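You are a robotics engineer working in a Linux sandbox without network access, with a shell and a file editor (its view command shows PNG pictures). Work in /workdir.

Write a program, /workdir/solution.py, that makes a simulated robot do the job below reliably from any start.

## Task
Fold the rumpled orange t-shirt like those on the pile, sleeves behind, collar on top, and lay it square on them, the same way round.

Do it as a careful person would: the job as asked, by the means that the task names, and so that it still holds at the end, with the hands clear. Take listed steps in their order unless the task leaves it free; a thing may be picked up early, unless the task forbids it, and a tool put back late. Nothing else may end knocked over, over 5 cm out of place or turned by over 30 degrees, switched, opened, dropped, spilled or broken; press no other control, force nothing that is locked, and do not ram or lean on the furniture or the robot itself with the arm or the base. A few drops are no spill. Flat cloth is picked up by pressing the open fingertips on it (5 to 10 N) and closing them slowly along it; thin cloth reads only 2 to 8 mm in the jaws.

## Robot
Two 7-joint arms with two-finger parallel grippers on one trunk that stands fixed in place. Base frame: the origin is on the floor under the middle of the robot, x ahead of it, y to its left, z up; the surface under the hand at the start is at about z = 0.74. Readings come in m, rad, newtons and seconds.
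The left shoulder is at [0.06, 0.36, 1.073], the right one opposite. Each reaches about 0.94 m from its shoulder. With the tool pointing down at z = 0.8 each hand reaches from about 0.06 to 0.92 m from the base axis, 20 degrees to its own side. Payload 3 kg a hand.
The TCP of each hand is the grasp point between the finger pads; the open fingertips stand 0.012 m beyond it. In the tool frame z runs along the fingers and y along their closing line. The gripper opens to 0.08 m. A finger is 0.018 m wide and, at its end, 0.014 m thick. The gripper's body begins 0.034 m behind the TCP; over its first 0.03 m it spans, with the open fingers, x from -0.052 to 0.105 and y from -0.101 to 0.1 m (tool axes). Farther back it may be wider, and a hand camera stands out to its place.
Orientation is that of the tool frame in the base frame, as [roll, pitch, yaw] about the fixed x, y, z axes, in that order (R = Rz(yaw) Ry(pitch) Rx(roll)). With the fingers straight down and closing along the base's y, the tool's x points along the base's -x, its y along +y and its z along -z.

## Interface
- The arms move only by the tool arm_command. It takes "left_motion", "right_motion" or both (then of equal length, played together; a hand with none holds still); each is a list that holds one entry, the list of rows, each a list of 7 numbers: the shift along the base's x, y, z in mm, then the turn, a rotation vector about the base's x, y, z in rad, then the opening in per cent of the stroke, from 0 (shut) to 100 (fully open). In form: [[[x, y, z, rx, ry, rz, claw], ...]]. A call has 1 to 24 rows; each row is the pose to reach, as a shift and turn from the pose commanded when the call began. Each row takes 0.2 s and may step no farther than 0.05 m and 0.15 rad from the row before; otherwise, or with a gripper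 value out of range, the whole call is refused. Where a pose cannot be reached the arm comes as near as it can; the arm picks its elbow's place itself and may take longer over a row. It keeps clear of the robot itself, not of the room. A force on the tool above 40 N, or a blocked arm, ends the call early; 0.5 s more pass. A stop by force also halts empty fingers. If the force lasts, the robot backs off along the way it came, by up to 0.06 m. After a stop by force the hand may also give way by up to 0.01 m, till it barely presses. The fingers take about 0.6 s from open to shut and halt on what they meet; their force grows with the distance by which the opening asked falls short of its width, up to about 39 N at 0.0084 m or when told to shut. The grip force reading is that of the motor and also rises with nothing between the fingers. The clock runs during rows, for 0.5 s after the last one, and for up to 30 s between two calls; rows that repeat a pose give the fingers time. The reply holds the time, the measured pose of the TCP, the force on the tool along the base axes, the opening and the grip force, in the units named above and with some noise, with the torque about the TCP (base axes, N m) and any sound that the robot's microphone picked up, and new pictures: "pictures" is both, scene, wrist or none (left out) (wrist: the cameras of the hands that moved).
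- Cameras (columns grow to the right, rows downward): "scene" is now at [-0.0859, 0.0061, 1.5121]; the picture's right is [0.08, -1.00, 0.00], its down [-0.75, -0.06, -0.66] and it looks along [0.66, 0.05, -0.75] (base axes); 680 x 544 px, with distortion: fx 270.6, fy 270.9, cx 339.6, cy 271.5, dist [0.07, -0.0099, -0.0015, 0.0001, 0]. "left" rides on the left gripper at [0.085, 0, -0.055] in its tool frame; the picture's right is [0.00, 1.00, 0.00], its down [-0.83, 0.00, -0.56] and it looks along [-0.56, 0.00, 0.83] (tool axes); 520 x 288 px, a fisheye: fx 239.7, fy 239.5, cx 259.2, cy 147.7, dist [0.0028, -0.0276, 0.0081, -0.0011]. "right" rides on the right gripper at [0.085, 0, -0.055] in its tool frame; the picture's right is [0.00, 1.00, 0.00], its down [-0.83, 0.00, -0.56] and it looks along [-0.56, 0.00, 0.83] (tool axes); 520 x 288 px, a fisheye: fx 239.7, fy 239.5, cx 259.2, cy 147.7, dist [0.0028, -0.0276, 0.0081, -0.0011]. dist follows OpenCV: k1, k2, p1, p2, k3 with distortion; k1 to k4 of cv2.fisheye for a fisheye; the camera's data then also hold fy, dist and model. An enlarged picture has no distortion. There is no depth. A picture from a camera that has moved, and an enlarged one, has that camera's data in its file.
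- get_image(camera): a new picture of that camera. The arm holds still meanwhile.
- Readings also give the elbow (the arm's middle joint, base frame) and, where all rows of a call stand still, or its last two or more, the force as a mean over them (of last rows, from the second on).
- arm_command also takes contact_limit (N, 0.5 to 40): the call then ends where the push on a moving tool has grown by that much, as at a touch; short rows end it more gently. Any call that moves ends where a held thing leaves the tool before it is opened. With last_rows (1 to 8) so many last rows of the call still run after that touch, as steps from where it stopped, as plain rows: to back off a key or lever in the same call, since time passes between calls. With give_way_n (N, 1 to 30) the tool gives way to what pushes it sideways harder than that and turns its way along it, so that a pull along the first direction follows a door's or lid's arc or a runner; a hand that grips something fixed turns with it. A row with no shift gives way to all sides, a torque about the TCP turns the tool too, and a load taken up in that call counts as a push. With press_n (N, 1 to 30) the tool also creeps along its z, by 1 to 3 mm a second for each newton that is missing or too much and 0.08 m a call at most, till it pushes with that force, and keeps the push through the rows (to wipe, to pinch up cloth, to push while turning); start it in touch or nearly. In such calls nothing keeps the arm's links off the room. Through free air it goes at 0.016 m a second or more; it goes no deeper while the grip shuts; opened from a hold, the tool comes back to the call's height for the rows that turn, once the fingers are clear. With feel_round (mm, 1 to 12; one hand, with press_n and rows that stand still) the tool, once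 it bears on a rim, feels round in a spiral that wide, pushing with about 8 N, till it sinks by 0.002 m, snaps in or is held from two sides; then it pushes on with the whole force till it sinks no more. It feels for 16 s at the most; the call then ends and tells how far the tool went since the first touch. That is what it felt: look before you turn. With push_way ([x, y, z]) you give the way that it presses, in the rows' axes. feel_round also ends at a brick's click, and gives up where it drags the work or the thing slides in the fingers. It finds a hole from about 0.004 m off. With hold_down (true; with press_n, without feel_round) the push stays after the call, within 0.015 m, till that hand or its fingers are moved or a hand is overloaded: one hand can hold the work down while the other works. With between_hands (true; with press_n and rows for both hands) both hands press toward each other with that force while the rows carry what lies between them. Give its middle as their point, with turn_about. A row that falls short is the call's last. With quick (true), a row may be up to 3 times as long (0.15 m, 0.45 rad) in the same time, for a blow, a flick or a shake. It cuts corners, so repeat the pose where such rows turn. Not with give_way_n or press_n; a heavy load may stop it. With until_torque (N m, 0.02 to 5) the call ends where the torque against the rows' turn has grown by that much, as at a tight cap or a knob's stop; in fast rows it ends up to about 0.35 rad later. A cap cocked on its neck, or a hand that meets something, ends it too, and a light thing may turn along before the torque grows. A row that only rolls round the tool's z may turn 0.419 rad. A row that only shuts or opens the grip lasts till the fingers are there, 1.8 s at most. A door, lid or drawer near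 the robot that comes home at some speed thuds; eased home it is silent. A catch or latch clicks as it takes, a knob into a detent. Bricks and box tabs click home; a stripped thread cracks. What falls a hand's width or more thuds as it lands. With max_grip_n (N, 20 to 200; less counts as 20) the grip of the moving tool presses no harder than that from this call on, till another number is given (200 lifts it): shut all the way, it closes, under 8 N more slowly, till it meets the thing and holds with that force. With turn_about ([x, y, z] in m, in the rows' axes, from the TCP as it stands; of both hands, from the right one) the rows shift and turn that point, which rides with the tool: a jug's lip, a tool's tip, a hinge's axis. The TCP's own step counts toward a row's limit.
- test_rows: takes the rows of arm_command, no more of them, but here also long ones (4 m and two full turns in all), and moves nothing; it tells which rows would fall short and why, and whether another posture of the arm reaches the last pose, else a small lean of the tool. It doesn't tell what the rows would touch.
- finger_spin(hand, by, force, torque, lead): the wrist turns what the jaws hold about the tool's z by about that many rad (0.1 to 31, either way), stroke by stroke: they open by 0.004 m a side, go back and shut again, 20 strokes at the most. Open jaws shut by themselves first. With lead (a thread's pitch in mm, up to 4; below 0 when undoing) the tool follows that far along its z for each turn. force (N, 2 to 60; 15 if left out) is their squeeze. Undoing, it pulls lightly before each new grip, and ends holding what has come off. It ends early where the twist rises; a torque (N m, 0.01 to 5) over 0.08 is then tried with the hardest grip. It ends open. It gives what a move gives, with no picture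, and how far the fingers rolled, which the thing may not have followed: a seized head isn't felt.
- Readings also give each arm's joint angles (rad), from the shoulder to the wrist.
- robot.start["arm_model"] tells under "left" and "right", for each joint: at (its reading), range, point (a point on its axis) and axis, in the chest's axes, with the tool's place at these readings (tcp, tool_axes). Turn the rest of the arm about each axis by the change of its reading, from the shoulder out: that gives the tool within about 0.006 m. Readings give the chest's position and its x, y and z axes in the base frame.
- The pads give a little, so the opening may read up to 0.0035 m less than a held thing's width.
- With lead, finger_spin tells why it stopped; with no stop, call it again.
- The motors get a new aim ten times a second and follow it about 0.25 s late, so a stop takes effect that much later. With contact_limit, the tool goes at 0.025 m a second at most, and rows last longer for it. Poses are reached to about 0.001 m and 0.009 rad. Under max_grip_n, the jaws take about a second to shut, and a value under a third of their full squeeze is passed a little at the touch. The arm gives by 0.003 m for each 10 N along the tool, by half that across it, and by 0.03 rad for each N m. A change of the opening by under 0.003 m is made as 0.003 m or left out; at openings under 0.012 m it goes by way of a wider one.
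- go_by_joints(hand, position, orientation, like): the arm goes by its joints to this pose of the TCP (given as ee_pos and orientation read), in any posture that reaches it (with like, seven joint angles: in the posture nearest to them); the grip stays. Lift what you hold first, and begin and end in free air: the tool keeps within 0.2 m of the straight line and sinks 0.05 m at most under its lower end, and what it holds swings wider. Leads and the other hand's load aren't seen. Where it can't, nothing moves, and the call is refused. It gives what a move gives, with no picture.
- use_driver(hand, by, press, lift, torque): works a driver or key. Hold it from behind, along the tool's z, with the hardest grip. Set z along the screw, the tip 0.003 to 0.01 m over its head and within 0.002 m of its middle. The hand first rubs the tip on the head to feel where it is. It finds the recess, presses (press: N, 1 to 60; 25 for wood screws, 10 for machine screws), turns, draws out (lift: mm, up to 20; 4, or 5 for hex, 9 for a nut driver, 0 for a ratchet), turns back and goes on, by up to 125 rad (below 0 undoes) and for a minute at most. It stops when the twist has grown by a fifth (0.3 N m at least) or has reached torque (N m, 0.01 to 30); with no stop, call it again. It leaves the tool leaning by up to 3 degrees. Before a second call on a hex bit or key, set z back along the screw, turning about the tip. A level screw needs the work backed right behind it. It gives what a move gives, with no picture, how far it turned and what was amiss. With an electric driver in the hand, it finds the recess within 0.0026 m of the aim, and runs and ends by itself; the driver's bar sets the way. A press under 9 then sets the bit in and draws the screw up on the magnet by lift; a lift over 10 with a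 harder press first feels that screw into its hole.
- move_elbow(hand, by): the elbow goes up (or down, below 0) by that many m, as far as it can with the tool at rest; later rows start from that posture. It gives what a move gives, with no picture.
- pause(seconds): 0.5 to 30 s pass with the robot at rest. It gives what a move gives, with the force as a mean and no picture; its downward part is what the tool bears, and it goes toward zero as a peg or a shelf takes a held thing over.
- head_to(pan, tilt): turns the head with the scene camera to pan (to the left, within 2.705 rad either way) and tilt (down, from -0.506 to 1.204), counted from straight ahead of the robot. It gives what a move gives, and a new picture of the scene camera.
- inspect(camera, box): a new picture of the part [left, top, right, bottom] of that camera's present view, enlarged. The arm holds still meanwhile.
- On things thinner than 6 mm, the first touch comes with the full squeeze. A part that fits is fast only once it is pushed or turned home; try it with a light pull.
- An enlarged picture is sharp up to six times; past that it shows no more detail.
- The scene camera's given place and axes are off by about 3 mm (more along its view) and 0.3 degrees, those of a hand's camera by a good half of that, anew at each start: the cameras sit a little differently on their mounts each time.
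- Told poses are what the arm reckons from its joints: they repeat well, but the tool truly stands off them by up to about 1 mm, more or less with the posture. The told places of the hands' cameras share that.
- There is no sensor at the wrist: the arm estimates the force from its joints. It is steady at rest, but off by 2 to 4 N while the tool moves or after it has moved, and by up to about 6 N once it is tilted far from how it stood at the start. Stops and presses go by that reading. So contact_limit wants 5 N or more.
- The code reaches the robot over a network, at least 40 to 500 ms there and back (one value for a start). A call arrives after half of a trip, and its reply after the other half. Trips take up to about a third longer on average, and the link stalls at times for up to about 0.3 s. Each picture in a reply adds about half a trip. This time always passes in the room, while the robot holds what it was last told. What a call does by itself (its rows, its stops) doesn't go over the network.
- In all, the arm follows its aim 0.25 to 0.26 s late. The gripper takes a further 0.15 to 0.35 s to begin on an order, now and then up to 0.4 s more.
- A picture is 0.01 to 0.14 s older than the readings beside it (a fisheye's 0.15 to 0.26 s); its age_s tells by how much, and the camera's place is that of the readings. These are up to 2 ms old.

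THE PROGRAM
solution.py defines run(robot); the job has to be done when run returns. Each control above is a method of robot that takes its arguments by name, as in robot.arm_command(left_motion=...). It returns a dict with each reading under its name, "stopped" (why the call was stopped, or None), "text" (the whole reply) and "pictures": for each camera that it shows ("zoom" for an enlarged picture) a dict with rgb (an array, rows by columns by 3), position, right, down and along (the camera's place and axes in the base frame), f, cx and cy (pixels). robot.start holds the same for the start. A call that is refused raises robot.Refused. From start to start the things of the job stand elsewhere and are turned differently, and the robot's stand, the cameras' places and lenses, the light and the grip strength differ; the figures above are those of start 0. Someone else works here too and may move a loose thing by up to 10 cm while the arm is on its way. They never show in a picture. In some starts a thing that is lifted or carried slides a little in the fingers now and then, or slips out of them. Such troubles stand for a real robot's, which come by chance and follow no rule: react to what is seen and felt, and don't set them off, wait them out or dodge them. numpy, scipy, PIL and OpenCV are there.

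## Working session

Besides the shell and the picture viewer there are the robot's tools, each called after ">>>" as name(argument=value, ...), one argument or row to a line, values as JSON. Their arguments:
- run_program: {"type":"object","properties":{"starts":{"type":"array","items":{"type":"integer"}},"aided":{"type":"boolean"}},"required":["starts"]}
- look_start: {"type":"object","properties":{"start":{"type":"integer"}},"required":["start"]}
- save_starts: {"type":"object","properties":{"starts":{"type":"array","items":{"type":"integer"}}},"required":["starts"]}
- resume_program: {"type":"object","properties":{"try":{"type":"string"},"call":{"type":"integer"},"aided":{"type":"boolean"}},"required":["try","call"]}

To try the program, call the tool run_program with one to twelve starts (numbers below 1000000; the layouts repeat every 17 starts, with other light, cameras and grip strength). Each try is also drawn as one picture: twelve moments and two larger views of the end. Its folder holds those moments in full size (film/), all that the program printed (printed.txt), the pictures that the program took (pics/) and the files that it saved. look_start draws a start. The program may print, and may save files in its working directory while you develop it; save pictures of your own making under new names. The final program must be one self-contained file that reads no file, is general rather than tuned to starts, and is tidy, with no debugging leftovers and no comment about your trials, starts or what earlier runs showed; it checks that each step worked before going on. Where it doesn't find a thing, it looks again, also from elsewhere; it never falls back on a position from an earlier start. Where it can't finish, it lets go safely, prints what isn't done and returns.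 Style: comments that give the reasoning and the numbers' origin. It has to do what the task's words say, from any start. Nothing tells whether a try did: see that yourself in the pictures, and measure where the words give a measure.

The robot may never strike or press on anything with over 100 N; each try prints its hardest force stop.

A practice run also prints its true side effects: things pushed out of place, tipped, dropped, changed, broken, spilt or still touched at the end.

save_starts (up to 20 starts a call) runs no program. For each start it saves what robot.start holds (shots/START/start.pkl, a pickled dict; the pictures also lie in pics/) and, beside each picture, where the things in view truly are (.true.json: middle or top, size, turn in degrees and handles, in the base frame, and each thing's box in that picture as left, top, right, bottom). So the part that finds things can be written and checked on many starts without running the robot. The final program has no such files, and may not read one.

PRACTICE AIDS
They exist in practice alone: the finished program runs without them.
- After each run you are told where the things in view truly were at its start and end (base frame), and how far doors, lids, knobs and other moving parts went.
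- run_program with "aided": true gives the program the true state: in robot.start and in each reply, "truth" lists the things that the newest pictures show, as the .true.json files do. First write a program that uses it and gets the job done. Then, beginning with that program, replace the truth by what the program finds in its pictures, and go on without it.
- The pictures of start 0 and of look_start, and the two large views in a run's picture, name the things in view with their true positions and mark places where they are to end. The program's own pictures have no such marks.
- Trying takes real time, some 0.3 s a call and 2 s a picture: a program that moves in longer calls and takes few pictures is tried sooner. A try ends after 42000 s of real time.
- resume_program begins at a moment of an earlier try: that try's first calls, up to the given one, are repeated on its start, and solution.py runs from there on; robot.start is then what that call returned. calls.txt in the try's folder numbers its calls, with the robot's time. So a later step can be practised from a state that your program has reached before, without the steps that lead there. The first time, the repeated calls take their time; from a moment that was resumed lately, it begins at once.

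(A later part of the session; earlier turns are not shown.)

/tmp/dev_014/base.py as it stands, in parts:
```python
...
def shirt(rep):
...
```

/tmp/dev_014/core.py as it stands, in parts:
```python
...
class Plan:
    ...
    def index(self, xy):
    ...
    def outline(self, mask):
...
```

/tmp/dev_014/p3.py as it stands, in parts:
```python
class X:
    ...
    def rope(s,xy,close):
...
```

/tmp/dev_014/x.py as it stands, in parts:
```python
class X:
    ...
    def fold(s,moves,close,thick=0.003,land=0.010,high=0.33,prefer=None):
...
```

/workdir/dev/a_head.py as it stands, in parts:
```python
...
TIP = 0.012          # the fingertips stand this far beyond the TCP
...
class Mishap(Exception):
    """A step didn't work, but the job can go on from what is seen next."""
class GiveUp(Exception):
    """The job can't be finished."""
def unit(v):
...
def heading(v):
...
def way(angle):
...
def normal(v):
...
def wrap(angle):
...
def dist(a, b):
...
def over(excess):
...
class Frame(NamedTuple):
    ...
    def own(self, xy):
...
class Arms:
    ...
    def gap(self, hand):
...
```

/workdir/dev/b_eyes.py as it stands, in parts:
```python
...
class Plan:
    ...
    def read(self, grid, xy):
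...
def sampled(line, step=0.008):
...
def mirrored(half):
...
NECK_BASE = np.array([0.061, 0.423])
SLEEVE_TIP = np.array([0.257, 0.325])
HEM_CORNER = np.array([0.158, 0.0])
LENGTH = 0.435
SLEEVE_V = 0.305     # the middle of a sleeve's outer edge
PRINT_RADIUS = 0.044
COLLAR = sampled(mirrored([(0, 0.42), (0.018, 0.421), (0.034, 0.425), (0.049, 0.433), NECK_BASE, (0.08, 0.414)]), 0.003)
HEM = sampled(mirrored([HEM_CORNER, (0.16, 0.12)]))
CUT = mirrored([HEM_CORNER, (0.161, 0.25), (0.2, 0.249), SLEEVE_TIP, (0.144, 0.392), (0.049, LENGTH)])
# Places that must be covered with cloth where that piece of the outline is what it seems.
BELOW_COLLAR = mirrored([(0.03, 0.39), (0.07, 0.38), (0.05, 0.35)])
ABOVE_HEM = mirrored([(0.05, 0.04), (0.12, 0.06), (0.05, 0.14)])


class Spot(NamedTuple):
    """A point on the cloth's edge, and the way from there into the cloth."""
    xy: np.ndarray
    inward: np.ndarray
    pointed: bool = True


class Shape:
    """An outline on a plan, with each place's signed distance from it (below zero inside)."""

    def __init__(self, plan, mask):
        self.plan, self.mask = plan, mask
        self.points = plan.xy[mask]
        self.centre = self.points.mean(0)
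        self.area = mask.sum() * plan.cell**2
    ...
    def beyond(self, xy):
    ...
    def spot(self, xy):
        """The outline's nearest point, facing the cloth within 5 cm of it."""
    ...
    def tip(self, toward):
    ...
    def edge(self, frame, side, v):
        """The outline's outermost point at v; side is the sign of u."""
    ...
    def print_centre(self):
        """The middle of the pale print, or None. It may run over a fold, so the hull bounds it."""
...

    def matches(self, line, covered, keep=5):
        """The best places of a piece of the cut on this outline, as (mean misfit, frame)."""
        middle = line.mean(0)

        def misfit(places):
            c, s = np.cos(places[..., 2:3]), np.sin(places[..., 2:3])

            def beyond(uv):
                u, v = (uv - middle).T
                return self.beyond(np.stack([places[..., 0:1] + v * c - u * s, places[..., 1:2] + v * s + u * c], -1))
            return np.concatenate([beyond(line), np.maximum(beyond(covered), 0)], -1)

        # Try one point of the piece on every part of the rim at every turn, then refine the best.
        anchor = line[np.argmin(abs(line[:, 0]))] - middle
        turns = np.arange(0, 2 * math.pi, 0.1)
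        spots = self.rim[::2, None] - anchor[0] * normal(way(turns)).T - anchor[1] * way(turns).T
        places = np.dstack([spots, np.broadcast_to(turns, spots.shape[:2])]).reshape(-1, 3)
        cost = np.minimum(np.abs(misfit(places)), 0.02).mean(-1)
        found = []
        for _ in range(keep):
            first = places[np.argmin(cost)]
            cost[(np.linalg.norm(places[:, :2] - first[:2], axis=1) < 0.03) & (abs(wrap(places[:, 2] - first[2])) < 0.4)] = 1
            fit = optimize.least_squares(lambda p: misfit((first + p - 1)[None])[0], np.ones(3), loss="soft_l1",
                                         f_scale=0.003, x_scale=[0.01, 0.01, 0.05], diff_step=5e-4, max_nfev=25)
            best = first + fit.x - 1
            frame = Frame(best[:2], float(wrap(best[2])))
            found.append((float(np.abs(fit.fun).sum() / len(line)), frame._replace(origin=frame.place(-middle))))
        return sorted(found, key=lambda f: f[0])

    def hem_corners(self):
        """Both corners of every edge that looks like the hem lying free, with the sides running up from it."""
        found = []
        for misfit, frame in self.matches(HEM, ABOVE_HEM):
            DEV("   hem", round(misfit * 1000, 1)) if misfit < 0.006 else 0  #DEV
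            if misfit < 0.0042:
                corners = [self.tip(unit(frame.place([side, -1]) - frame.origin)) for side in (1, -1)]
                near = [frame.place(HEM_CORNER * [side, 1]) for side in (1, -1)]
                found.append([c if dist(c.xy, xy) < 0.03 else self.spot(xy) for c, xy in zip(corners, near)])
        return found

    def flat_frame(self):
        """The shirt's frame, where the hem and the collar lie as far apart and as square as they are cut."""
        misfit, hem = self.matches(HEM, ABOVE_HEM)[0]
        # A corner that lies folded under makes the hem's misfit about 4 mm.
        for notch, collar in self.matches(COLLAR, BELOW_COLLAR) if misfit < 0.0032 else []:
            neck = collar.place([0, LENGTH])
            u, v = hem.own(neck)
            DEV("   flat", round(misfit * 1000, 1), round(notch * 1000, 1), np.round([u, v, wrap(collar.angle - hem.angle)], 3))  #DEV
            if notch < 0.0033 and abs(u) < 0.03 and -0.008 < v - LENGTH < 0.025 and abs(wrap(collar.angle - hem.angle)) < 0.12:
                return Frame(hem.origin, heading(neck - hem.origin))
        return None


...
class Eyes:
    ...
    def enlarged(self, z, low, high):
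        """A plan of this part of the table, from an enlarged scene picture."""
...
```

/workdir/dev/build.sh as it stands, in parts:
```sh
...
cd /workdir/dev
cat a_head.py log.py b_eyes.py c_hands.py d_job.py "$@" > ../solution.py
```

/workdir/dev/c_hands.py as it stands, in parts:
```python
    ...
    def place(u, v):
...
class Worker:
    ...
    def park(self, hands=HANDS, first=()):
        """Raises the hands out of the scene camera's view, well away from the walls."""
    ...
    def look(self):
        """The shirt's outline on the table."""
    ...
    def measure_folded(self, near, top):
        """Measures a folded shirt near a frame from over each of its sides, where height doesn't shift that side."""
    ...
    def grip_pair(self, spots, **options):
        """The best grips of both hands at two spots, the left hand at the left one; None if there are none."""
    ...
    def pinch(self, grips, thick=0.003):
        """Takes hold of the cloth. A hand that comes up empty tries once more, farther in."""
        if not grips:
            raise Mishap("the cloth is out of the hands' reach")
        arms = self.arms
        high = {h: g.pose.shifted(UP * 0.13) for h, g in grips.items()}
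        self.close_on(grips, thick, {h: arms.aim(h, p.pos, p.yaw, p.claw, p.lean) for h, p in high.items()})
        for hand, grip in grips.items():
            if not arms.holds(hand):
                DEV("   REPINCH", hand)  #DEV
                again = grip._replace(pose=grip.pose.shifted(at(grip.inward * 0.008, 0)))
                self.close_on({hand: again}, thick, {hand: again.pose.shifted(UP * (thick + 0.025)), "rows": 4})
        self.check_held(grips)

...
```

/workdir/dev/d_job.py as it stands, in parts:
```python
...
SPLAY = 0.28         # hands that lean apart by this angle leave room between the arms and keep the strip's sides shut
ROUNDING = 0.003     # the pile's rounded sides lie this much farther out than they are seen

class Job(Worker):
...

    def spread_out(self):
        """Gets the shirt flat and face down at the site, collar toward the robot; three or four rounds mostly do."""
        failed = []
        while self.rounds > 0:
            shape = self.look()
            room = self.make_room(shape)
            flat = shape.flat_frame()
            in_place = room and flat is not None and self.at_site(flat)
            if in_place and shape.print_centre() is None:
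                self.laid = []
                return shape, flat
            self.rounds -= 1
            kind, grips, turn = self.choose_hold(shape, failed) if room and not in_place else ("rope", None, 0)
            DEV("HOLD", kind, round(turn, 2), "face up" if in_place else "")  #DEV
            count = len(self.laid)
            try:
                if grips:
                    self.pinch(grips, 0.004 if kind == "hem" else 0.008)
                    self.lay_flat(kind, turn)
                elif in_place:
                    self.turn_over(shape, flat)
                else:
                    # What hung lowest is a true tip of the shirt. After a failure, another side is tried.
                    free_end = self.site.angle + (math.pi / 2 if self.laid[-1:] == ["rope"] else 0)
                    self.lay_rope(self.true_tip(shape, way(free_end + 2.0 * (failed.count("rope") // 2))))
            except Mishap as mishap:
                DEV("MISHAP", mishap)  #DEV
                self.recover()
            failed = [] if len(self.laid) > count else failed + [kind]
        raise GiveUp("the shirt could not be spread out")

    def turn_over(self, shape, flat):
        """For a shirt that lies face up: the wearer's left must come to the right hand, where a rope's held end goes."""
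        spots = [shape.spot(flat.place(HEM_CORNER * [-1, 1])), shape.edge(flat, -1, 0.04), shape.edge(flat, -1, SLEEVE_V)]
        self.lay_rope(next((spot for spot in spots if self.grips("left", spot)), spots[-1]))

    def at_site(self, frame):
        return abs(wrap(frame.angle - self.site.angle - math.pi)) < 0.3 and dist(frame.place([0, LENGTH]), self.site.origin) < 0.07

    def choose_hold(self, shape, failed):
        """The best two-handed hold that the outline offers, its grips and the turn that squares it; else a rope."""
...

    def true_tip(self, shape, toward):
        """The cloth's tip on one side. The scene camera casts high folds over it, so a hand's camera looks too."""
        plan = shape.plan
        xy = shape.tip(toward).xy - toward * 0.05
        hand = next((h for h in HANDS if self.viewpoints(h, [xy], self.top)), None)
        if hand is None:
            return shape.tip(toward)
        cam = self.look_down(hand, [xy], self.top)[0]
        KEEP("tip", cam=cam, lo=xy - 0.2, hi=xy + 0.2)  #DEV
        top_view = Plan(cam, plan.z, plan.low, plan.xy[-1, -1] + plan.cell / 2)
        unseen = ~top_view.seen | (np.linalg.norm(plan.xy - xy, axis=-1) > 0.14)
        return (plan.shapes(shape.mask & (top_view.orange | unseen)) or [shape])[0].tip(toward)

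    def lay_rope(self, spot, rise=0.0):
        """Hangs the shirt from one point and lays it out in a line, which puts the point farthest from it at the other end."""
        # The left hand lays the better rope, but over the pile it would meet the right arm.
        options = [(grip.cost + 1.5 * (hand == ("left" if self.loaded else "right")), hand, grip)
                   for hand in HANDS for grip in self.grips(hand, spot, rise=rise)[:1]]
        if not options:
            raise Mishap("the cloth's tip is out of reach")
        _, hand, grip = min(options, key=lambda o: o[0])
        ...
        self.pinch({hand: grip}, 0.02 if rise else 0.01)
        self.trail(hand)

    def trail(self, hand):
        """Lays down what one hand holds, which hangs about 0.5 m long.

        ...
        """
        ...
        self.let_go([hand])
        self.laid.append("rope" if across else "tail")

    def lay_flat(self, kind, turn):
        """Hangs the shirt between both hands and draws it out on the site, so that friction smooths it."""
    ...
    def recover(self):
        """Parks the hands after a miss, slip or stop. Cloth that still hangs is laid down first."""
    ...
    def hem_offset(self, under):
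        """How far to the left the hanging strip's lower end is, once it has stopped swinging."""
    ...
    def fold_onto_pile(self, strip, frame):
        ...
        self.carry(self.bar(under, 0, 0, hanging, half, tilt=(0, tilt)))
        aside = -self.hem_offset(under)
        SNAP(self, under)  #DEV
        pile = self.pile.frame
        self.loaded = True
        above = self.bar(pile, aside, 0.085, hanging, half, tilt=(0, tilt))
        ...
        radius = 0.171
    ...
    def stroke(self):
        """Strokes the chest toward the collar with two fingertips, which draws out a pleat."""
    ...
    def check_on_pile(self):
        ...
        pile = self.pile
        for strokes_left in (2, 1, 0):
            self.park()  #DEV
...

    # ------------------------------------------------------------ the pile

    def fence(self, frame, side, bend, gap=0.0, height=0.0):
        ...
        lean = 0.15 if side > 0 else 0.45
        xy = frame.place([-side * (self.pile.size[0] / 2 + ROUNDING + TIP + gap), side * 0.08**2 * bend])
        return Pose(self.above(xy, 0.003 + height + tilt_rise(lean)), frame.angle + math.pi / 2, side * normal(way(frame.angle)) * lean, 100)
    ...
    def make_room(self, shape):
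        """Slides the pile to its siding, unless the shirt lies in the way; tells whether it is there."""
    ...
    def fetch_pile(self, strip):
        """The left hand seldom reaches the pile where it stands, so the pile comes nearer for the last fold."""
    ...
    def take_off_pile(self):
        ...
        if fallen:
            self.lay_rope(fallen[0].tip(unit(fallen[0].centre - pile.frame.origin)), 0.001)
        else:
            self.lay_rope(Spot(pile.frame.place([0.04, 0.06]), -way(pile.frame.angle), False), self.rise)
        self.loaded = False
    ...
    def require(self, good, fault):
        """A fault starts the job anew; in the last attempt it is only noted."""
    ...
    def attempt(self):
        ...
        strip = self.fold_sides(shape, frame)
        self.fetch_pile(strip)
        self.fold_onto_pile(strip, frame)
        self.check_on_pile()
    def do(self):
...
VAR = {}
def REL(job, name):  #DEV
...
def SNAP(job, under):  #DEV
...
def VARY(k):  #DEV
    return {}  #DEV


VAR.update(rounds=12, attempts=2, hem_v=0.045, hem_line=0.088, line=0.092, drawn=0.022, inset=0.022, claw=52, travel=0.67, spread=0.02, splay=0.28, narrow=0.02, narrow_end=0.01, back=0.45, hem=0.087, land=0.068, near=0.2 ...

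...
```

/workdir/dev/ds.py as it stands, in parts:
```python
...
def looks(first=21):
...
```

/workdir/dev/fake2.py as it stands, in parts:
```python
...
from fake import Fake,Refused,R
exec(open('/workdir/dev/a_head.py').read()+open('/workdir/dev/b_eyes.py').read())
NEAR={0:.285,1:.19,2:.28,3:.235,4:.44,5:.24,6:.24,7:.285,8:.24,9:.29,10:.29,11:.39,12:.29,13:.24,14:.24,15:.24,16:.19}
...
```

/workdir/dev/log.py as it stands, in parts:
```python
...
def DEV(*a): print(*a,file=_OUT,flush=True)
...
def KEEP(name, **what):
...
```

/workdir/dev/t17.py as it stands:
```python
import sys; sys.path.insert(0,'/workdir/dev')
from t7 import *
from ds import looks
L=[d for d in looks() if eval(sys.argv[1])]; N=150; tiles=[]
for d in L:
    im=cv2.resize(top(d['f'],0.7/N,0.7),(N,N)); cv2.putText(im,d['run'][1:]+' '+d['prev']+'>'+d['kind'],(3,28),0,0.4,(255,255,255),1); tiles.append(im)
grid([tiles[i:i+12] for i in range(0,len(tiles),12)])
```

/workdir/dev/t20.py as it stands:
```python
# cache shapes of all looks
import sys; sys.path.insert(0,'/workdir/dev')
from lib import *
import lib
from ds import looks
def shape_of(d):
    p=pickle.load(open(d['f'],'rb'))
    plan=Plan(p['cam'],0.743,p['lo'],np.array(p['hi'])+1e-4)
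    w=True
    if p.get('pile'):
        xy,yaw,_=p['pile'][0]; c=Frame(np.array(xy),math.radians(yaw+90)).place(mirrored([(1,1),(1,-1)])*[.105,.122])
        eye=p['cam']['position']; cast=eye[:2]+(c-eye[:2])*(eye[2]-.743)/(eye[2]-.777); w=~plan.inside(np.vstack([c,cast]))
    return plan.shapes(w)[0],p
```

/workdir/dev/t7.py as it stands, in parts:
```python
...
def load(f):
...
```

View /workdir/pics/a.png

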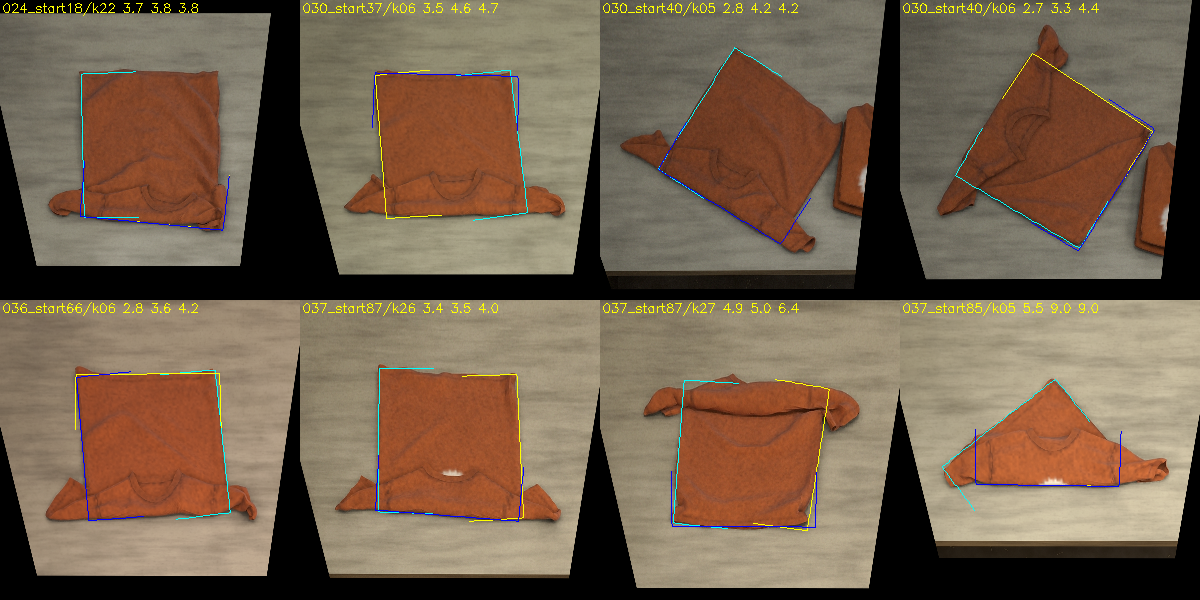

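```bash
cd /workdir/dev; python3 - <<'E'
s=open('b_eyes.py').read()
s=s.replace('''    def matches(self, line, covered, keep=5):
        """The best places of a piece of the cut on this outline, as (mean misfit, frame)."""
        middle = line.mean(0)
''','''    def matches(self, piece, keep=5):
        """The best places of a piece of the cut on this outline, as (mean misfit, frame)."""
        line, covered, bare = piece
        middle = line.mean(0)
''')
s=s.replace("return np.concatenate([beyond(line), np.maximum(beyond(covered), 0)], -1)","return np.concatenate([beyond(line), over(beyond(covered)), over(-beyond(bare))], -1)")
s=s.replace("self.matches(HEM, ABOVE_HEM)","self.matches(HEM)").replace("self.matches(COLLAR, BELOW_COLLAR)","self.matches(COLLAR)")
a=s.index("COLLAR = sampled"); b=s.index("class Spot")
s=s[:a]+'''CUT = mirrored([HEM_CORNER, (0.161, 0.25), (0.2, 0.249), SLEEVE_TIP, (0.144, 0.392), (0.049, LENGTH)])


class Piece(NamedTuple):
    """A piece of the cut's outline, with places that must be covered or bare where it is what it seems."""
    line: np.ndarray
    covered: np.ndarray
    bare: np.ndarray


COLLAR = Piece(sampled(mirrored([(0, 0.42), (0.018, 0.421), (0.034, 0.425), (0.049, 0.433), NECK_BASE, (0.08, 0.414)]), 0.003),
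               mirrored([(0.03, 0.39), (0.07, 0.38), (0.05, 0.35)]), mirrored([(0.02, 0.46)]))
HEM = Piece(sampled(mirrored([HEM_CORNER, (0.16, 0.12)])), mirrored([(0.05, 0.04), (0.12, 0.06), (0.05, 0.14)]),
            sampled(mirrored([(0.178, -0.02), (0.18, 0.12)]), 0.004))
SLEEVE = Piece(sampled([(0.17, 0.252), (0.2, 0.249), SLEEVE_TIP, (0.144, 0.392), (0.08, 0.414)], 0.006),
               np.array([(0.2, 0.3), (0.22, 0.32), (0.15, 0.35), (0.12, 0.3), (0.08, 0.37)]),
               sampled([(0.18, 0.238), (0.2, 0.232)], 0.002))


'''+s[b:]
open('b_eyes.py','w').write(s)
E
cat > t23.py <<'E'
from t20 import *
lib.VERBOSE=False
L=[d for d in looks() if d['prev'] not in('start',)]
R=[]
for d in L:
    s,p=shape_of(d)
    if not p.get('truth'): continue
    T=np.array(p['truth']['own_corners'])[:,:2]
    sl=[(m,sg,np.linalg.norm(T[2:]-f.place(SLEEVE_TIP*[sg,1]),axis=1).min(),dist(s.tip(-sg*normal(way(f.angle))).xy,f.place(SLEEVE_TIP*[sg,1]))) for sg in(1,-1) for m,f in s.matches(Piece(*(q*[sg,1] for q in SLEEVE)),3)]
    hm=[(m,max(np.linalg.norm(T[:2]-f.place(HEM_CORNER*[sg,1]),axis=1).min() for sg in(1,-1)),f.angle) for m,f in s.matches(HEM)]
    R.append((d,sl,hm,s.flat_frame() is not None))
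pickle.dump(R,open('/tmp/w/R.pkl','wb'))
E
time python3 t23.py; cat > t24.py <<'E'
import pickle,numpy as np
R=pickle.load(open('/tmp/w/R.pkl','rb'))
print(len(R), 'flat', sum(r[3] for r in R if r[0]['kind']=='FLAT'), sum(r[0]['kind']=='FLAT' for r in R))
R=[r[:3] for r in R if r[0]['kind']!='FLAT']
for th in(.003,.0036,.0042,.005,.006,.007):
    t=f=0; 
    for d,sl,hm in R:
        c=[h for h in hm if h[0]<th]
        if c: t+=c[0][1]<.06; f+=c[0][1]>=.06
    print('hem',th,t,f)
print([(d['run'],d['f'][-20:-9],d['prev'],round(c[0][0]*1000,1),round(float(c[0][1]),3)) for d,sl,hm in R for c in [[h for h in hm if h[0]<.006]] if c and c[0][1]>=.06])
print([(d['run'],d['f'][-20:-9],d['prev'],d['kind'],round(c[0][0]*1000,1),round(float(c[0][1]),3)) for d,sl,hm in R for c in [[h for h in hm if h[0]<.008]] if c and c[0][1]<.06 and c[0][0]>.0038])
for th in(.002,.0024,.0027,.003,.0033,.0036,.0042,.005):
    t=f=0
    for d,sl,hm in R:
        if d['kind']=='hem' or d['prev']=='rope': continue
        c=sorted([s for s in sl if s[0]<th],key=lambda s:s[0])
        if c: t+=c[0][2]<.05; f+=c[0][2]>=.05
    print('sleeve',th,t,f,sum(d['kind']!='hem' and d['prev']!='rope' for d,_,_ in R))
E
python3 t24.py
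```

```text
419 flat 74 76
hem 0.003 102 0
hem 0.0036 110 0
hem 0.0042 115 0
hem 0.005 121 1
hem 0.006 122 3
hem 0.007 124 8
[('037', 'start77/k21', 'restart', 5.0, 0.257), ('037', 'start87/k19', 'restart', 5.9, 0.258), ('037', 'start87/k24', 'rope', 5.3, 0.313)]
[('024', 'start18/k22', 'sleeves', 'rope', 4.2, 0.021), ('030', 'start37/k06', 'sleeves', 'sleeves', 4.7, 0.025), ('030', 'start37/k14', 'sleeves', 'hem', 4.1, 0.051), ('030', 'start40/k05', 'ends', 'hem', 4.3, 0.033), ('030', 'start40/k06', 'hem', 'hem', 4.4, 0.014), ('034', 'start36/k06', 'sleeves', 'sleeves', 4.8, 0.021), ('035', 'start61/k27', 'ends', 'sleeves', 4.3, 0.024), ('036', 'start62/k14', 'hem', 'hem', 3.9, 0.018), ('037', 'start77/k31', 'ends', 'sleeves', 7.3, 0.022), ('037', 'start85/k05', 'ends', 'sleeves', 5.5, 0.015), ('037', 'start85/k07', 'sleeves', 'rope', 4.6, 0.037), ('037', 'start86/k29', 'ends', 'sleeves', 7.0, 0.019), ('037', 'start87/k26', 'sleeves', 'hem', 4.0, 0.019), ('037', 'start87/k27', 'hem', 'rope', 6.4, 0.018)]
sleeve 0.002 29 0 122
sleeve 0.0024 42 2 122
sleeve 0.0027 44 3 122
sleeve 0.003 47 8 122
sleeve 0.0033 53 13 122
sleeve 0.0036 57 19 122
sleeve 0.0042 59 28 122
sleeve 0.005 62 46 122
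real	3m45.920s
user	3m37.182s
sys	0m8.805s
```

```bash
cd /workdir/dev; cat > t26.py <<'E'
from t20 import *
R=pickle.load(open('/tmp/w/R.pkl','rb'))
for d,sl,hm,fl in R:
    if (d['kind']=='FLAT' and not fl) or (d['prev']=='hem' and d['kind']=='hem'):
        print(d['f'],d['kind'],fl,[round(h[0]*1000,1) for h in hm[:2]]); s,p=shape_of(d); s.flat_frame()
print(sorted(round(hm[0][0]*1000,1) for d,sl,hm,fl in R if d['kind']=='FLAT')[-12:])
E
python3 t26.py; grep -n "def hem_corners" -A26 b_eyes.py
```

```text
/workdir/runs/030_start37/k15_look.pkl FLAT False [4.1, 4.1]
/workdir/runs/030_start40/k06_look.pkl hem False [4.4, 4.4]
/workdir/runs/030_start40/k21_look.pkl FLAT False [5.2, 5.2]
/workdir/runs/035_start53/k34_look.pkl hem False [3.1, 11.5]
   flat 3.1 1.6 [-0.002  0.418  0.033]
   flat 3.1 2.8 [-0.104  0.399 -0.395]
   flat 3.1 3.0 [-0.084 -0.013  3.106]
   flat 3.1 3.2 [ 0.043 -0.012 -3.138]
   flat 3.1 3.5 [ 0.083 -0.013 -3.137]
/workdir/runs/035_start53/k35_look.pkl hem False [2.0, 12.3]
   flat 2.0 0.9 [-0.001  0.426  0.022]
   flat 2.0 2.8 [0.103 0.404 0.402]
   flat 2.0 3.3 [-0.168  0.071 -1.602]
   flat 2.0 3.3 [ 0.085 -0.012 -3.127]
   flat 2.0 3.6 [ 0.048 -0.012  3.121]
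/workdir/runs/035_start55/k06_look.pkl hem False [1.4, 13.7]
   flat 1.4 2.6 [-0.106  0.426 -0.353]
   flat 1.4 3.2 [0.173 0.084 1.56 ]
   flat 1.4 3.3 [-0.132  0.416 -0.39 ]
   flat 1.4 3.3 [ 0.088 -0.011  3.124]
   flat 1.4 3.5 [-0.061 -0.012 -3.133]
/workdir/runs/036_start62/k07_look.pkl hem False [2.4, 14.2]
   flat 2.4 2.8 [-0.085  0.416 -0.358]
   flat 2.4 3.0 [-0.118  0.402 -0.423]
   flat 2.4 3.3 [-0.085 -0.013  3.111]
   flat 2.4 3.5 [ 0.083 -0.012 -3.134]
   flat 2.4 3.6 [ 0.03  -0.011 -3.132]
/workdir/runs/036_start62/k08_look.pkl hem False [2.1, 13.9]
   flat 2.1 2.5 [0.205 0.322 1.335]
   flat 2.1 2.7 [-0.122  0.404 -0.38 ]
   flat 2.1 3.4 [ 0.084 -0.012 -3.107]
   flat 2.1 3.6 [-0.035 -0.011  3.119]
   flat 2.1 3.7 [ 0.037 -0.011 -3.128]
/workdir/runs/036_start62/k14_look.pkl hem False [3.9, 3.9]
/workdir/runs/036_start62/k15_look.pkl hem False [3.0, 12.5]
   flat 3.0 2.5 [-0.105  0.422 -0.424]
   flat 3.0 2.5 [0.081 0.424 0.385]
   flat 3.0 2.9 [0.121 0.406 0.429]
   flat 3.0 3.3 [0.168 0.095 1.555]
   flat 3.0 3.4 [-0.17   0.092 -1.632]
/workdir/runs/037_start73/k09_look.pkl hem False [3.5, 3.5]
[2.1, 2.1, 2.4, 2.4, 2.4, 2.4, 2.6, 2.6, 2.7, 2.7, 4.1, 5.2]
192:    def hem_corners(self):
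193-        """Both corners of every edge that looks like the hem lying free, with the sides running up from it."""
194-        found = []
195-        for misfit, frame in self.matches(HEM):
196-            DEV("   hem", round(misfit * 1000, 1)) if misfit < 0.006 else 0  #DEV
197-            if misfit < 0.0042:
198-                corners = [self.tip(unit(frame.place([side, -1]) - frame.origin)) for side in (1, -1)]
199-                near = [frame.place(HEM_CORNER * [side, 1]) for side in (1, -1)]
200-                found.append([c if dist(c.xy, xy) < 0.03 else self.spot(xy) for c, xy in zip(corners, near)])
201-        return found
202-
203-    def flat_frame(self):
204-        """The shirt's frame, where the hem and the collar lie as far apart and as square as they are cut."""
205-        misfit, hem = self.matches(HEM)[0]
206-        # A corner that lies folded under makes the hem's misfit about 4 mm.
207-        for notch, collar in self.matches(COLLAR) if misfit < 0.0032 else []:
208-            neck = collar.place([0, LENGTH])
209-            u, v = hem.own(neck)
210-            DEV("   flat", round(misfit * 1000, 1), round(notch * 1000, 1), np.round([u, v, wrap(collar.angle - hem.angle)], 3))  #DEV
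211-            if notch < 0.0033 and abs(u) < 0.03 and -0.008 < v - LENGTH < 0.025 and abs(wrap(collar.angle - hem.angle)) < 0.12:
212-                return Frame(hem.origin, heading(neck - hem.origin))
213-        return None
214-
215-
216-class Table(NamedTuple):
217-    near: float
218-    far: float
```

```bash
cd /workdir; for r in 024_start27 024_start30 030_start37 035_start74 036_start66; do echo == $r; awk '/face up/{p=1} p' runs/$r/full.txt | grep -E "^HOLD|MISHAP|FLAT|ROPE|rope length|^NOT DONE" | head -12; done; python3 dev/t17.py "d['prev']=='rope' and int(d['f'][-11:-9])>6"
```

```text
== 024_start27
HOLD rope 0 face up
ROPE left [0.464 0.26 ] [-0.01 -1.  ]
HOLD ends -0.1 
HOLD hem 0.08 
FLAT 407.4
NOT DONE a hand fell short of its place
== 024_start30
HOLD rope 0 face up
ROPE left [0.501 0.269] [-0.18 -0.98]
NOT DONE the shirt could not be spread out
== 030_start37
HOLD rope 0 face up
ROPE left [0.473 0.265] [-0.01 -1.  ]
HOLD ends 0.2 
HOLD sleeves 0.6 
HOLD hem 0.33 
FLAT 277.6
== 035_start74
HOLD rope 0 face up
ROPE left [0.484 0.28 ] [ 0.03 -1.  ]
HOLD ends 0.15 
HOLD sleeves -0.69 
HOLD sleeves -0.62 
HOLD rope 0 
ROPE left [0.611 0.021] [-0.99  0.1 ]
HOLD ends -0.07 
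HOLD sleeves -0.65 
NOT DONE the shirt could not be spread out
== 036_start66
HOLD rope 0 face up
ROPE left [0.478 0.266] [-0. -1.]
   rope length 0.394
HOLD rope 0 
ROPE left [0.49  0.216] [ 0.43 -0.9 ]
   rope length 0.484
HOLD ends -0.21 
HOLD sleeves 0.79 
HOLD hem -0.2 
HOLD rope 0 face up
ROPE left [0.469 0.242] [ 0.06 -1.  ]
NOT DONE the shirt could not be spread out
```

View /workdir/pics/a.png

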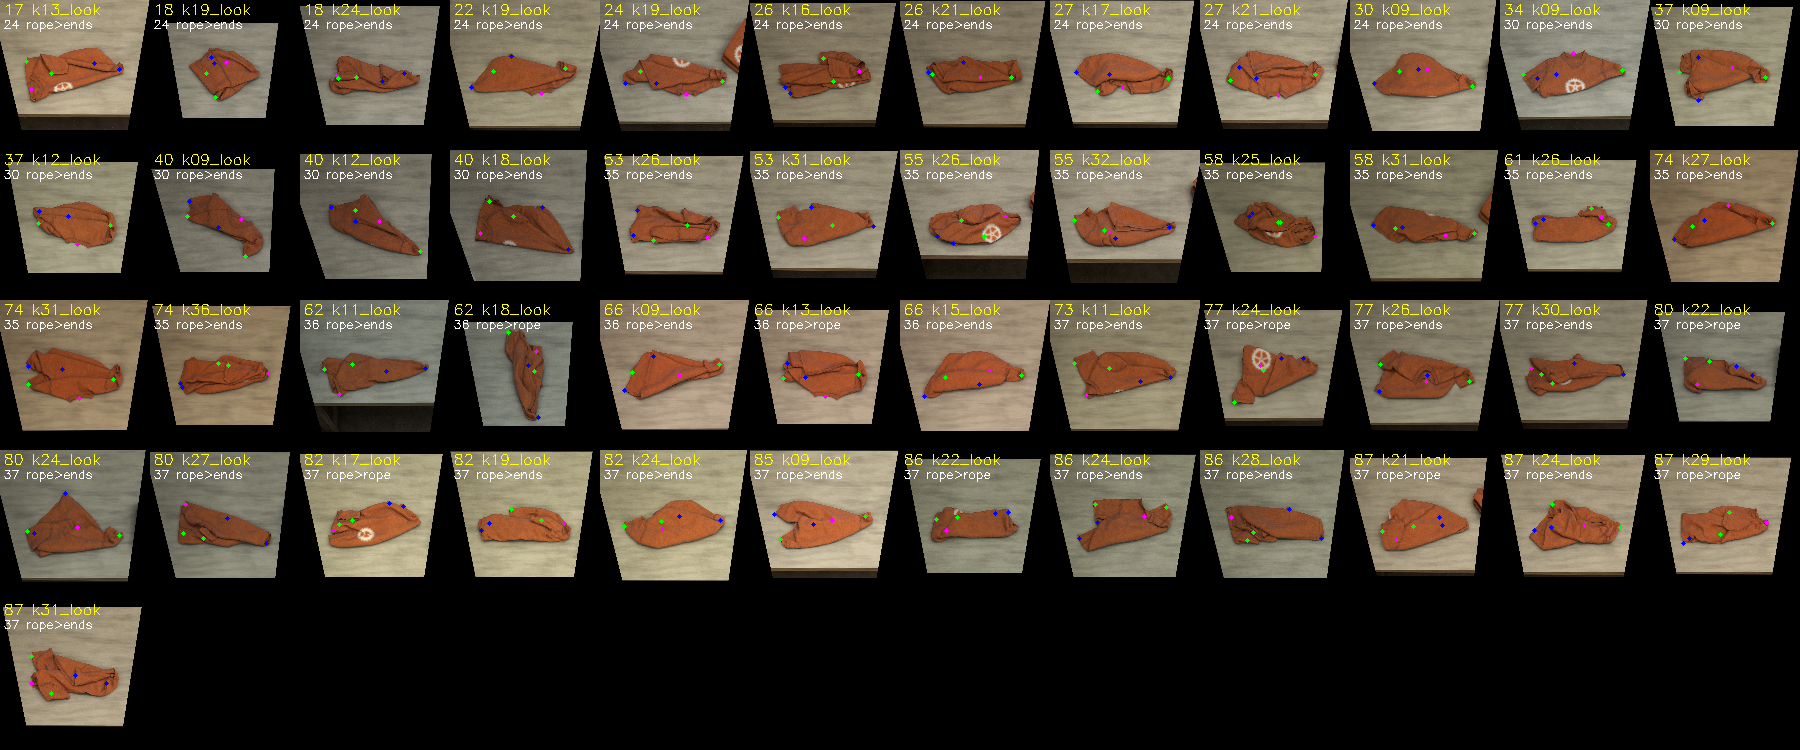

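```bash
cd /workdir/dev; mkdir -p old/v37; cp a_head.py b_eyes.py c_hands.py d_job.py old/v37/; python3 - <<'E'
def sub(s,a,b):
    assert s.count(a)==1,(s.count(a),a); return s.replace(a,b)
s=open('b_eyes.py').read()
a=s.index("    def hem_corners(self):"); b=s.index("    def flat_frame")
s=s[:a]+'''    def hem_corners(self):
        """Both corners of the hem, where it lies free with the sides running up from it; else None."""
        misfit, frame = self.matches(HEM)[0]
        DEV("   hem", round(misfit * 1000, 1))  #DEV
        if misfit > 0.0049:
            return None
        corners = [self.tip(unit(frame.place([side, -1]) - frame.origin)) for side in (1, -1)]
        near = [frame.place(HEM_CORNER * [side, 1]) for side in (1, -1)]
        return [c if dist(c.xy, xy) < 0.03 else self.spot(xy) for c, xy in zip(corners, near)]

    def sleeve(self):
        """The tip of a sleeve that lies free, and the tip across the shirt from it; else None."""
        found = [(*self.matches(Piece(*(points * [side, 1] for points in SLEEVE)), 3)[0], side) for side in (1, -1)]
        misfit, frame, side = min(found, key=lambda f: f[0])
        DEV("   sleeve", round(misfit * 1000, 1))  #DEV
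        # From about 3 mm on, a hem's corner fits as well as a sleeve does.
        if misfit > 0.0027:
            return None
        return [self.spot(frame.place(SLEEVE_TIP * [side, 1])), self.tip(-side * normal(way(frame.angle)))]

'''+s[b:]
open('b_eyes.py','w').write(s)

s=open('c_hands.py').read()
s=sub(s,'''            if not arms.holds(hand):
                DEV("   REPINCH"''','''            # Less than a double layer, 2 mm, is a bite that soon slips out.
            if arms.gap(hand) < 0.0017:
                DEV("   REPINCH"''')
open('c_hands.py','w').write(s)

s=open('d_job.py').read()
a=s.index("    def spread_out(self):"); b=s.index("    def true_tip")
s=s[:a]+'''    def spread_out(self):
        """Gets the shirt flat and face down at the site, collar toward the robot; three or four rounds mostly do."""
        failed = []
        while self.rounds > 0:
            shape = self.look()
            room = self.make_room(shape)
            flat = shape.flat_frame()
            in_place = room and flat is not None and self.at_site(flat)
            if in_place and shape.print_centre() is None:
                self.laid = []
                return shape, flat
            self.rounds -= 1
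            # In an untouched heap, folds mimic a sleeve's outline.
            sleeve = shape.sleeve() if self.laid else None
            kind, grips, turn = self.choose_hold(shape, sleeve, failed) if room and not in_place else ("rope", None, 0)
            DEV("HOLD", kind, round(turn, 2), "face up" if in_place else "", "sleeve" if sleeve else "")  #DEV
            count = len(self.laid)
            try:
                if grips:
                    self.pinch(grips, 0.004 if kind == "hem" else 0.008)
                    self.lay_flat(kind, turn)
                elif in_place and not failed:
                    # It lies face up. The wearer's left must come to the right hand, where a rope's held end goes.
                    self.lay_rope(shape.edge(flat, -1, SLEEVE_V), "sleeve rope")
                elif sleeve and "rope" not in failed:
                    self.lay_rope(sleeve[0], "sleeve rope")
                else:
                    # What hung lowest is a true tip of the shirt. After failures, another side is tried.
                    free_end = self.site.angle + (math.pi / 2 if self.laid[-1:] == ["rope"] else 0)
                    self.lay_rope(self.true_tip(shape, way(free_end + 2.0 * (failed.count("rope") // 2))))
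            except Mishap as mishap:
                DEV("MISHAP", mishap)  #DEV
                self.recover()
            failed = [] if len(self.laid) > count else failed + [kind]
        raise GiveUp("the shirt could not be spread out")

    def at_site(self, frame):
        return abs(wrap(frame.angle - self.site.angle - math.pi)) < 0.3 and dist(frame.place([0, LENGTH]), self.site.origin) < 0.07

    def choose_hold(self, shape, sleeve, failed):
        """The best two-handed hold that the outline offers, its grips and the turn that squares it; else a rope."""
        across = normal(way(self.site.angle))
        ends = [shape.tip(across), shape.tip(-across)]
        done = self.laid
        holds = [("hem", shape.hem_corners())]
        DEV("   rope length", round(dist(ends[0].xy, ends[1].xy), 3)) if done and "rope" in done[-1] else 0  #DEV
        if done[-1:] == ["sleeve rope"] or done[-2:] == ["rope"] * 2:
            holds.append(("ends", ends))
        elif done[-1:] == ["rope"]:
            # A rope from a sleeve to the opposite hem corner is 0.47 m long, one from the collar 0.41 m.
            holds.append(("ends", dist(ends[0].xy, ends[1].xy) > 0.44 and ends))
        elif sleeve:
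            # Across from a sleeve lies the other one or, 0.5 m off, a hem corner; what is nearer is a fold.
            holds.append(("sleeves", dist(sleeve[0].xy, sleeve[1].xy) > 0.39 and sleeve))
        elif done[-1:] == ["ends"]:
            # The ends were a sleeve and the opposite hem corner. The other sleeve hung lowest and now lies
            # farthest out; of the two ends, its fellow is the one farther from it.
            far = shape.tip(way(self.site.angle))
            holds.append(("sleeves", [far, max(ends, key=lambda end: dist(end.xy, far.xy))]))
        for kind, spots in holds:
            if not spots or failed.count(kind) > 1 or done[-3:] == [kind] * 3:
                continue
            line = unit(spots[0].xy - spots[1].xy)
            turn = wrap(heading(across) - heading(line if line[1] > 0 else -line))
            # With one hand behind the other, the arms would meet.
            grips = self.grip_pair(spots, turn=turn) if abs(line[1]) > 0.3 else None
            if grips:
                return kind, grips, turn
        return "rope", None, 0

'''+s[b:]
s=sub(s,"def lay_rope(self, spot, rise=0.0):","def lay_rope(self, spot, kind=\"rope\", rise=0.0):")
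s=sub(s,"        self.trail(hand)\n\n    def trail(self, hand):","        self.trail(hand, kind)\n\n    def trail(self, hand, kind=\"rope\"):")
s=sub(s,'self.laid.append("rope" if across else "tail")','self.laid.append(kind if across else "tail")')
s=sub(s,"pile.frame.origin)), 0.001)","pile.frame.origin)), rise=0.001)")
s=sub(s,"Spot(pile.frame.place([0.04, 0.06]), -way(pile.frame.angle), False), self.rise)","Spot(pile.frame.place([VAR[\"take_u\"], 0.06]), -way(pile.frame.angle), False), rise=self.rise)")
s=sub(s,"        aside = -self.hem_offset(under)\n","        # The side that was folded last curls in farther, by some 8 mm.\n        aside = -self.hem_offset(under) - 0.004\n")
a=s.index("        for strokes_left in"); b=s.index("    # ------------------------------------------------------------ the pile")
s=s[:a]+'''        for bearable in (1.15, 1.35, math.inf):
            self.park()  #DEV
            c = pile.frame.origin; KEEP("endraw", cam=self.eyes.enlarged(0.79, c - 0.16, c + 0.16).cam)  #DEV
            laid = self.measure_folded(pile.frame, pile.top + 0.03)
            uv = pile.frame.own(laid.rim)
            shift = pile.frame.own(laid.print_at) - pile.frame.own(pile.print_at)
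            # Pleats and a rolled collar shade the chest 1.6 to 2.3 times as strongly as the pile's; smooth cloth up to 1.4 times.
            rough = laid.shading / pile.shading
            DEV("laid", "low", uv.min(0).round(3), "high", uv.max(0).round(3), "shift", shift.round(3), "top", round(laid.top - pile.top, 3), "out", pile.beyond(laid.rim).max().round(3), "shading", round(laid.shading, 3), round(pile.shading, 3))  #DEV
            REL(self, "laid")  #DEV
            # A stroke moves the print about 1 cm toward the collar, so a shirt that lies far that way is stroked only if it must be.
            if rough < max(bearable, 1.5 * (shift[1] > 0.012)):
                break
            DEV("STROKE")  #DEV
            self.stroke()
        self.require(laid.top > pile.top + 0.008, "the shirt doesn't lie on the pile")
        self.require((abs(uv) < pile.size / 2 + ROUNDING + 0.015).all(), "the shirt sticks out over the pile")
        # Shirt and pile have one colour, so edges that lie back can't be seen. The fold lies back by half the print's shift.
        self.require(np.ptp(uv[:, 0]) < pile.size[0] + 2 * ROUNDING[0] + 0.022 and (abs(shift) < (0.02, 0.03)).all(),
                     "the shirt doesn't lie square on the pile")
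        self.require(rough < 1.5, "the shirt's chest or collar isn't smooth")
        if VAR["force"] == "laid" and self.attempts: raise Mishap("forced")  #DEV

'''+s[b:]
s=sub(s,"ROUNDING = 0.003     # the pile's rounded sides lie this much farther out than they are seen","ROUNDING = np.array([0.003, 0.007])  # the pile's rounded sides and ends lie this much farther out than they are seen")
s=sub(s,"self.pile.size[0] / 2 + ROUNDING + TIP","self.pile.size[0] / 2 + ROUNDING[0] + TIP")
s=sub(s,"        SNAP(self, under)  #DEV\n","        SNAP(self, under)  #DEV\n        if VAR[\"force\"] == \"hang\" and self.attempts: raise Mishap(\"forced\")  #DEV\n")
s=sub(s,"        self.fetch_pile(strip)\n","        if VAR[\"force\"] == \"strip\" and self.attempts: raise Mishap(\"forced\")  #DEV\n        self.fetch_pile(strip)\n")
s=sub(s,"    return {}  #DEV","    return dict(force={3: 'hang', 10: 'hang', 7: 'strip', 13: 'strip'}.get(k, 'laid'), take_u=0.04 if k in (0, 6) else -0.04)  #DEV")
s=sub(s,"VAR.update(rounds=12, attempts=2,","VAR.update(rounds=17, attempts=2, force='', take_u=0.04,")
open('d_job.py','w').write(s)
E
grep -n "turn_over\|hem_corners\|VAR\[\"rope\"\]\|stroke_at" *.py | grep -v "^old"; ./build.sh; cat fake2.py | head -90
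```

```text
b_eyes.py:192:    def hem_corners(self):
d_job.py:70:        holds = [("hem", shape.hem_corners())]
d_job.py:501:VAR.update(rounds=17, attempts=2, force='', take_u=0.04, hem_v=0.045, hem_line=0.088, line=0.092, drawn=0.022, inset=0.022, claw=52, travel=0.67, spread=0.02, splay=0.28, narrow=0.02, narrow_end=0.01, back=0.45, hem=0.087, land=0.068, near=0.29, wrist=0, stroke_at=1.15, stroke_v=0.025, stroke=0.018, rope=0.44)  #DEV
"""Kinematic stand-in with a drawn shirt that goes through the stages."""
import sys,pickle,json,runpy,os
sys.path.insert(0,'/workdir/dev')
from fake import Fake,Refused,R
exec(open('/workdir/dev/a_head.py').read()+open('/workdir/dev/b_eyes.py').read())
NEAR={0:.285,1:.19,2:.28,3:.235,4:.44,5:.24,6:.24,7:.285,8:.24,9:.29,10:.29,11:.39,12:.29,13:.24,14:.24,15:.24,16:.19}
FULL=mirrored([(0,0),HEM_CORNER,(0.161,0.25),(0.2,0.249),SLEEVE_TIP,(0.144,0.392),(0.125,0.399),(0.08,0.414),NECK_BASE,(0.049,0.433),(0.034,0.425),(0.018,0.421),(0,0.42)])
RECT=lambda w,l:mirrored([(w/2,l/2),(w/2,-l/2)])
DISC=lambda r:way(np.arange(0,6.28,0.3)).T*r
class F2(Fake):
    def __init__(s,k):
        super().__init__(k); s.table=find_table(s.start['pictures']['scene']); T=s.start['truth']
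        p=[t for t in T if 'yaw' in t][0]; s.pile=Frame(np.array(p['centre'][:2]),math.radians(p['yaw']+90))
        c=np.array([t for t in T if 'neck' in t][0]['centre'][:2]); s.cloth=[(c+DISC(0.1),0.743,None)]; s.stage='heap'; s.shut={h:False for h in HANDS}; s.minfar=9
    def draw(s,cam):
        im=np.full(cam['rgb'].shape,60,np.uint8); t=s.table
        def poly(p,z,col):
            p=sampled(np.vstack([p,p[:1]]),0.004); cv2.fillPoly(im,[np.round(project(cam,np.c_[p,np.full(len(p),z)])*16).astype(np.int32)],col,cv2.LINE_AA,4)
        if cam.get('model')=='fisheye': im[:]=(170,160,140)
        else: poly(np.array([[t.near,t.right],[t.far,t.right],[t.far,t.left],[t.near,t.left]]),0.74,(170,160,140))
        O=(160,72,35)
        for z in(0.742,0.76,0.782): poly(s.pile.place(RECT(0.189,0.229)),z,O)
        poly(s.pile.place(DISC(0.044)+[0,-0.059]),0.782,(220,210,200))
        for p,z,pr in s.cloth:
            poly(p,z,O)
            if pr is not None: poly(pr+DISC(0.044),z,(220,210,200))
        return {**cam,'rgb':im}
    def cam(s,name):
        c=dict(s.start['pictures'][name])
        if name!='scene':
            r=R.from_euler('xyz',s.r[name+'_orientation'])
            c.update(position=s.r[name+'_ee_pos']+r.apply([0.085,0,-0.055]),right=r.apply([0,1,0]),down=r.apply(unit([-0.83,0,-0.56])),along=r.apply(unit([-0.56,0,0.83])))
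        return c
    def get_image(s,camera): return {'pictures':{camera:s.draw(s.cam(camera))},'stopped':None}
    def head_to(s,pan,tilt): return {**s.r,'pictures':{'scene':s.draw(s.cam('scene'))}}
    def inspect(s,camera,box):
        assert box[2]>box[0] and box[3]>box[1]
        c=s.cam(camera); k=min(680/(box[2]-box[0]+8),545/(box[3]-box[1]+8)); c.pop('dist'); c.pop('model')
        c.update(f=c['f']*k,fy=c['f']*k,cx=(c['cx']-box[0]+4)*k,cy=(c['cy']-box[1]+4)*k)
        return {'pictures':{'zoom':s.draw(c)},'stopped':None}
    def move_elbow(s,**k): return s.r
    def go_by_joints(s,**k): return s.r
    def arm_command(s,**kw):
        before={h:np.array(s.r[h+'_ee_pos'][:2]) for h in HANDS}
        p0=np.array(s.r['right_ee_pos']); r0=R.from_euler('xyz',s.r['right_orientation'])
        r=super().arm_command(**kw); rel=[]
        for h in HANDS:
            if h+'_motion' in kw:
                now=kw[h+'_motion'][0][-1][6]<1
                if s.shut[h] and not now: rel.append(h)
                s.shut[h]=now
        L,Rr=before['left'],before['right']; mid=(L+Rr)/2; a=heading(L-Rr)-math.pi/2
        if s.stage=='side2' and all(s.shut.values()) and r['left_ee_pos'][2]>1.1:
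            L2,R2=np.array(r['left_ee_pos'][:2]),np.array(r['right_ee_pos'][:2])
            s.cloth=[(Frame((L2+R2)/2,heading(L2-R2)-math.pi/2).place(RECT(0.18,0.24)+[-0.01,0.18]),0.748,None)]; s.stage='packet'
        if 'right_motion' in kw:
            rows=np.array(kw['right_motion'][0]); P3=p0+rows[:,:3]/1000; low=np.where((P3[:,2]<0.765)&(rows[:,6]>99))[0]
            if len(low)>6:
                ro=R.from_rotvec(rows[low[-1],3:6])*r0; ang=heading(ro.apply([0,1,0])[:2])-math.pi
                side=np.sign(ro.apply([0,0,1])[:2]@normal(way(ang))); old=s.pile
                s.pile=Frame(P3[low[-1],:2]+side*normal(way(ang))*0.131,wrap(ang)); print('  slid',s.pile)
                if s.stage=='placed': s.cloth=[(s.pile.place(old.own(p)),z,s.pile.place(old.own(pr))) for p,z,pr in s.cloth]
        if not rel:
            s.came=np.array(r['left_ee_pos'][:2])-L; return r
        nxt={'heap':'rope','rope':'diag','diag':'nohem','nohem':'flat','flat':'hem1','hem1':'side1','side1':'hem2','hem2':'side2','side2':'packet','packet':'placed','placed':'placed'}[s.stage]; s.stage=nxt; print('  stage',nxt,r['t'])
        P=FULL.copy(); z=0.743; pr=None
        if nxt=='rope': P=Frame(before[rel[0]],heading(s.came)).place(DISC(1)*[0.07,0.25]-[0,0.23])
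        if nxt=='diag': P[:,1]=np.maximum(P[:,1],0.2); P=Frame(mid,a+0.5).place(P-[0.06,0.2])
        if nxt=='nohem': P[:,1]=np.minimum(P[:,1],0.37); P=Frame(mid,a+math.pi).place(P-[0,0.367])
        if nxt=='flat': s.fr=Frame(mid+way(a)*0.024,a+math.pi)
        if nxt in('flat','hem1'): P=s.fr.place(P)
        if nxt in('side1','hem2'): P[:,0]=np.maximum(P[:,0],-0.092); P=s.fr.place(P)
        if nxt=='side2': P[:,0]=np.clip(P[:,0],-0.092,0.092); P=s.fr.place(P)
        if nxt=='packet': f=Frame(mid-way(a)*0.07,a); P=f.place(RECT(0.18,0.22)); z=0.76; pr=f.place([0,-0.055])
        if nxt=='placed': f=s.pile; P=f.place(np.array([(.095,.11),(.095,.02),(.115,0),(.095,-.02),(.095,-.11),(-.095,-.11),(-.11,-.03),(-.11,.03),(-.095,.11)])); z=0.8; pr=f.place([0,-0.055])
        s.cloth=[(P,z,pr)]; return r
if __name__=='__main__':
    os.makedirs('/tmp/fk',exist_ok=True); os.chdir('/tmp/fk')
    for k in [int(a) for a in sys.argv[1:] if a.isdigit()]:
        print('=====',k); runpy.run_path('/workdir/solution.py')['run'](F2(k)); os.system(f'cp full.txt full{k}.txt')
```

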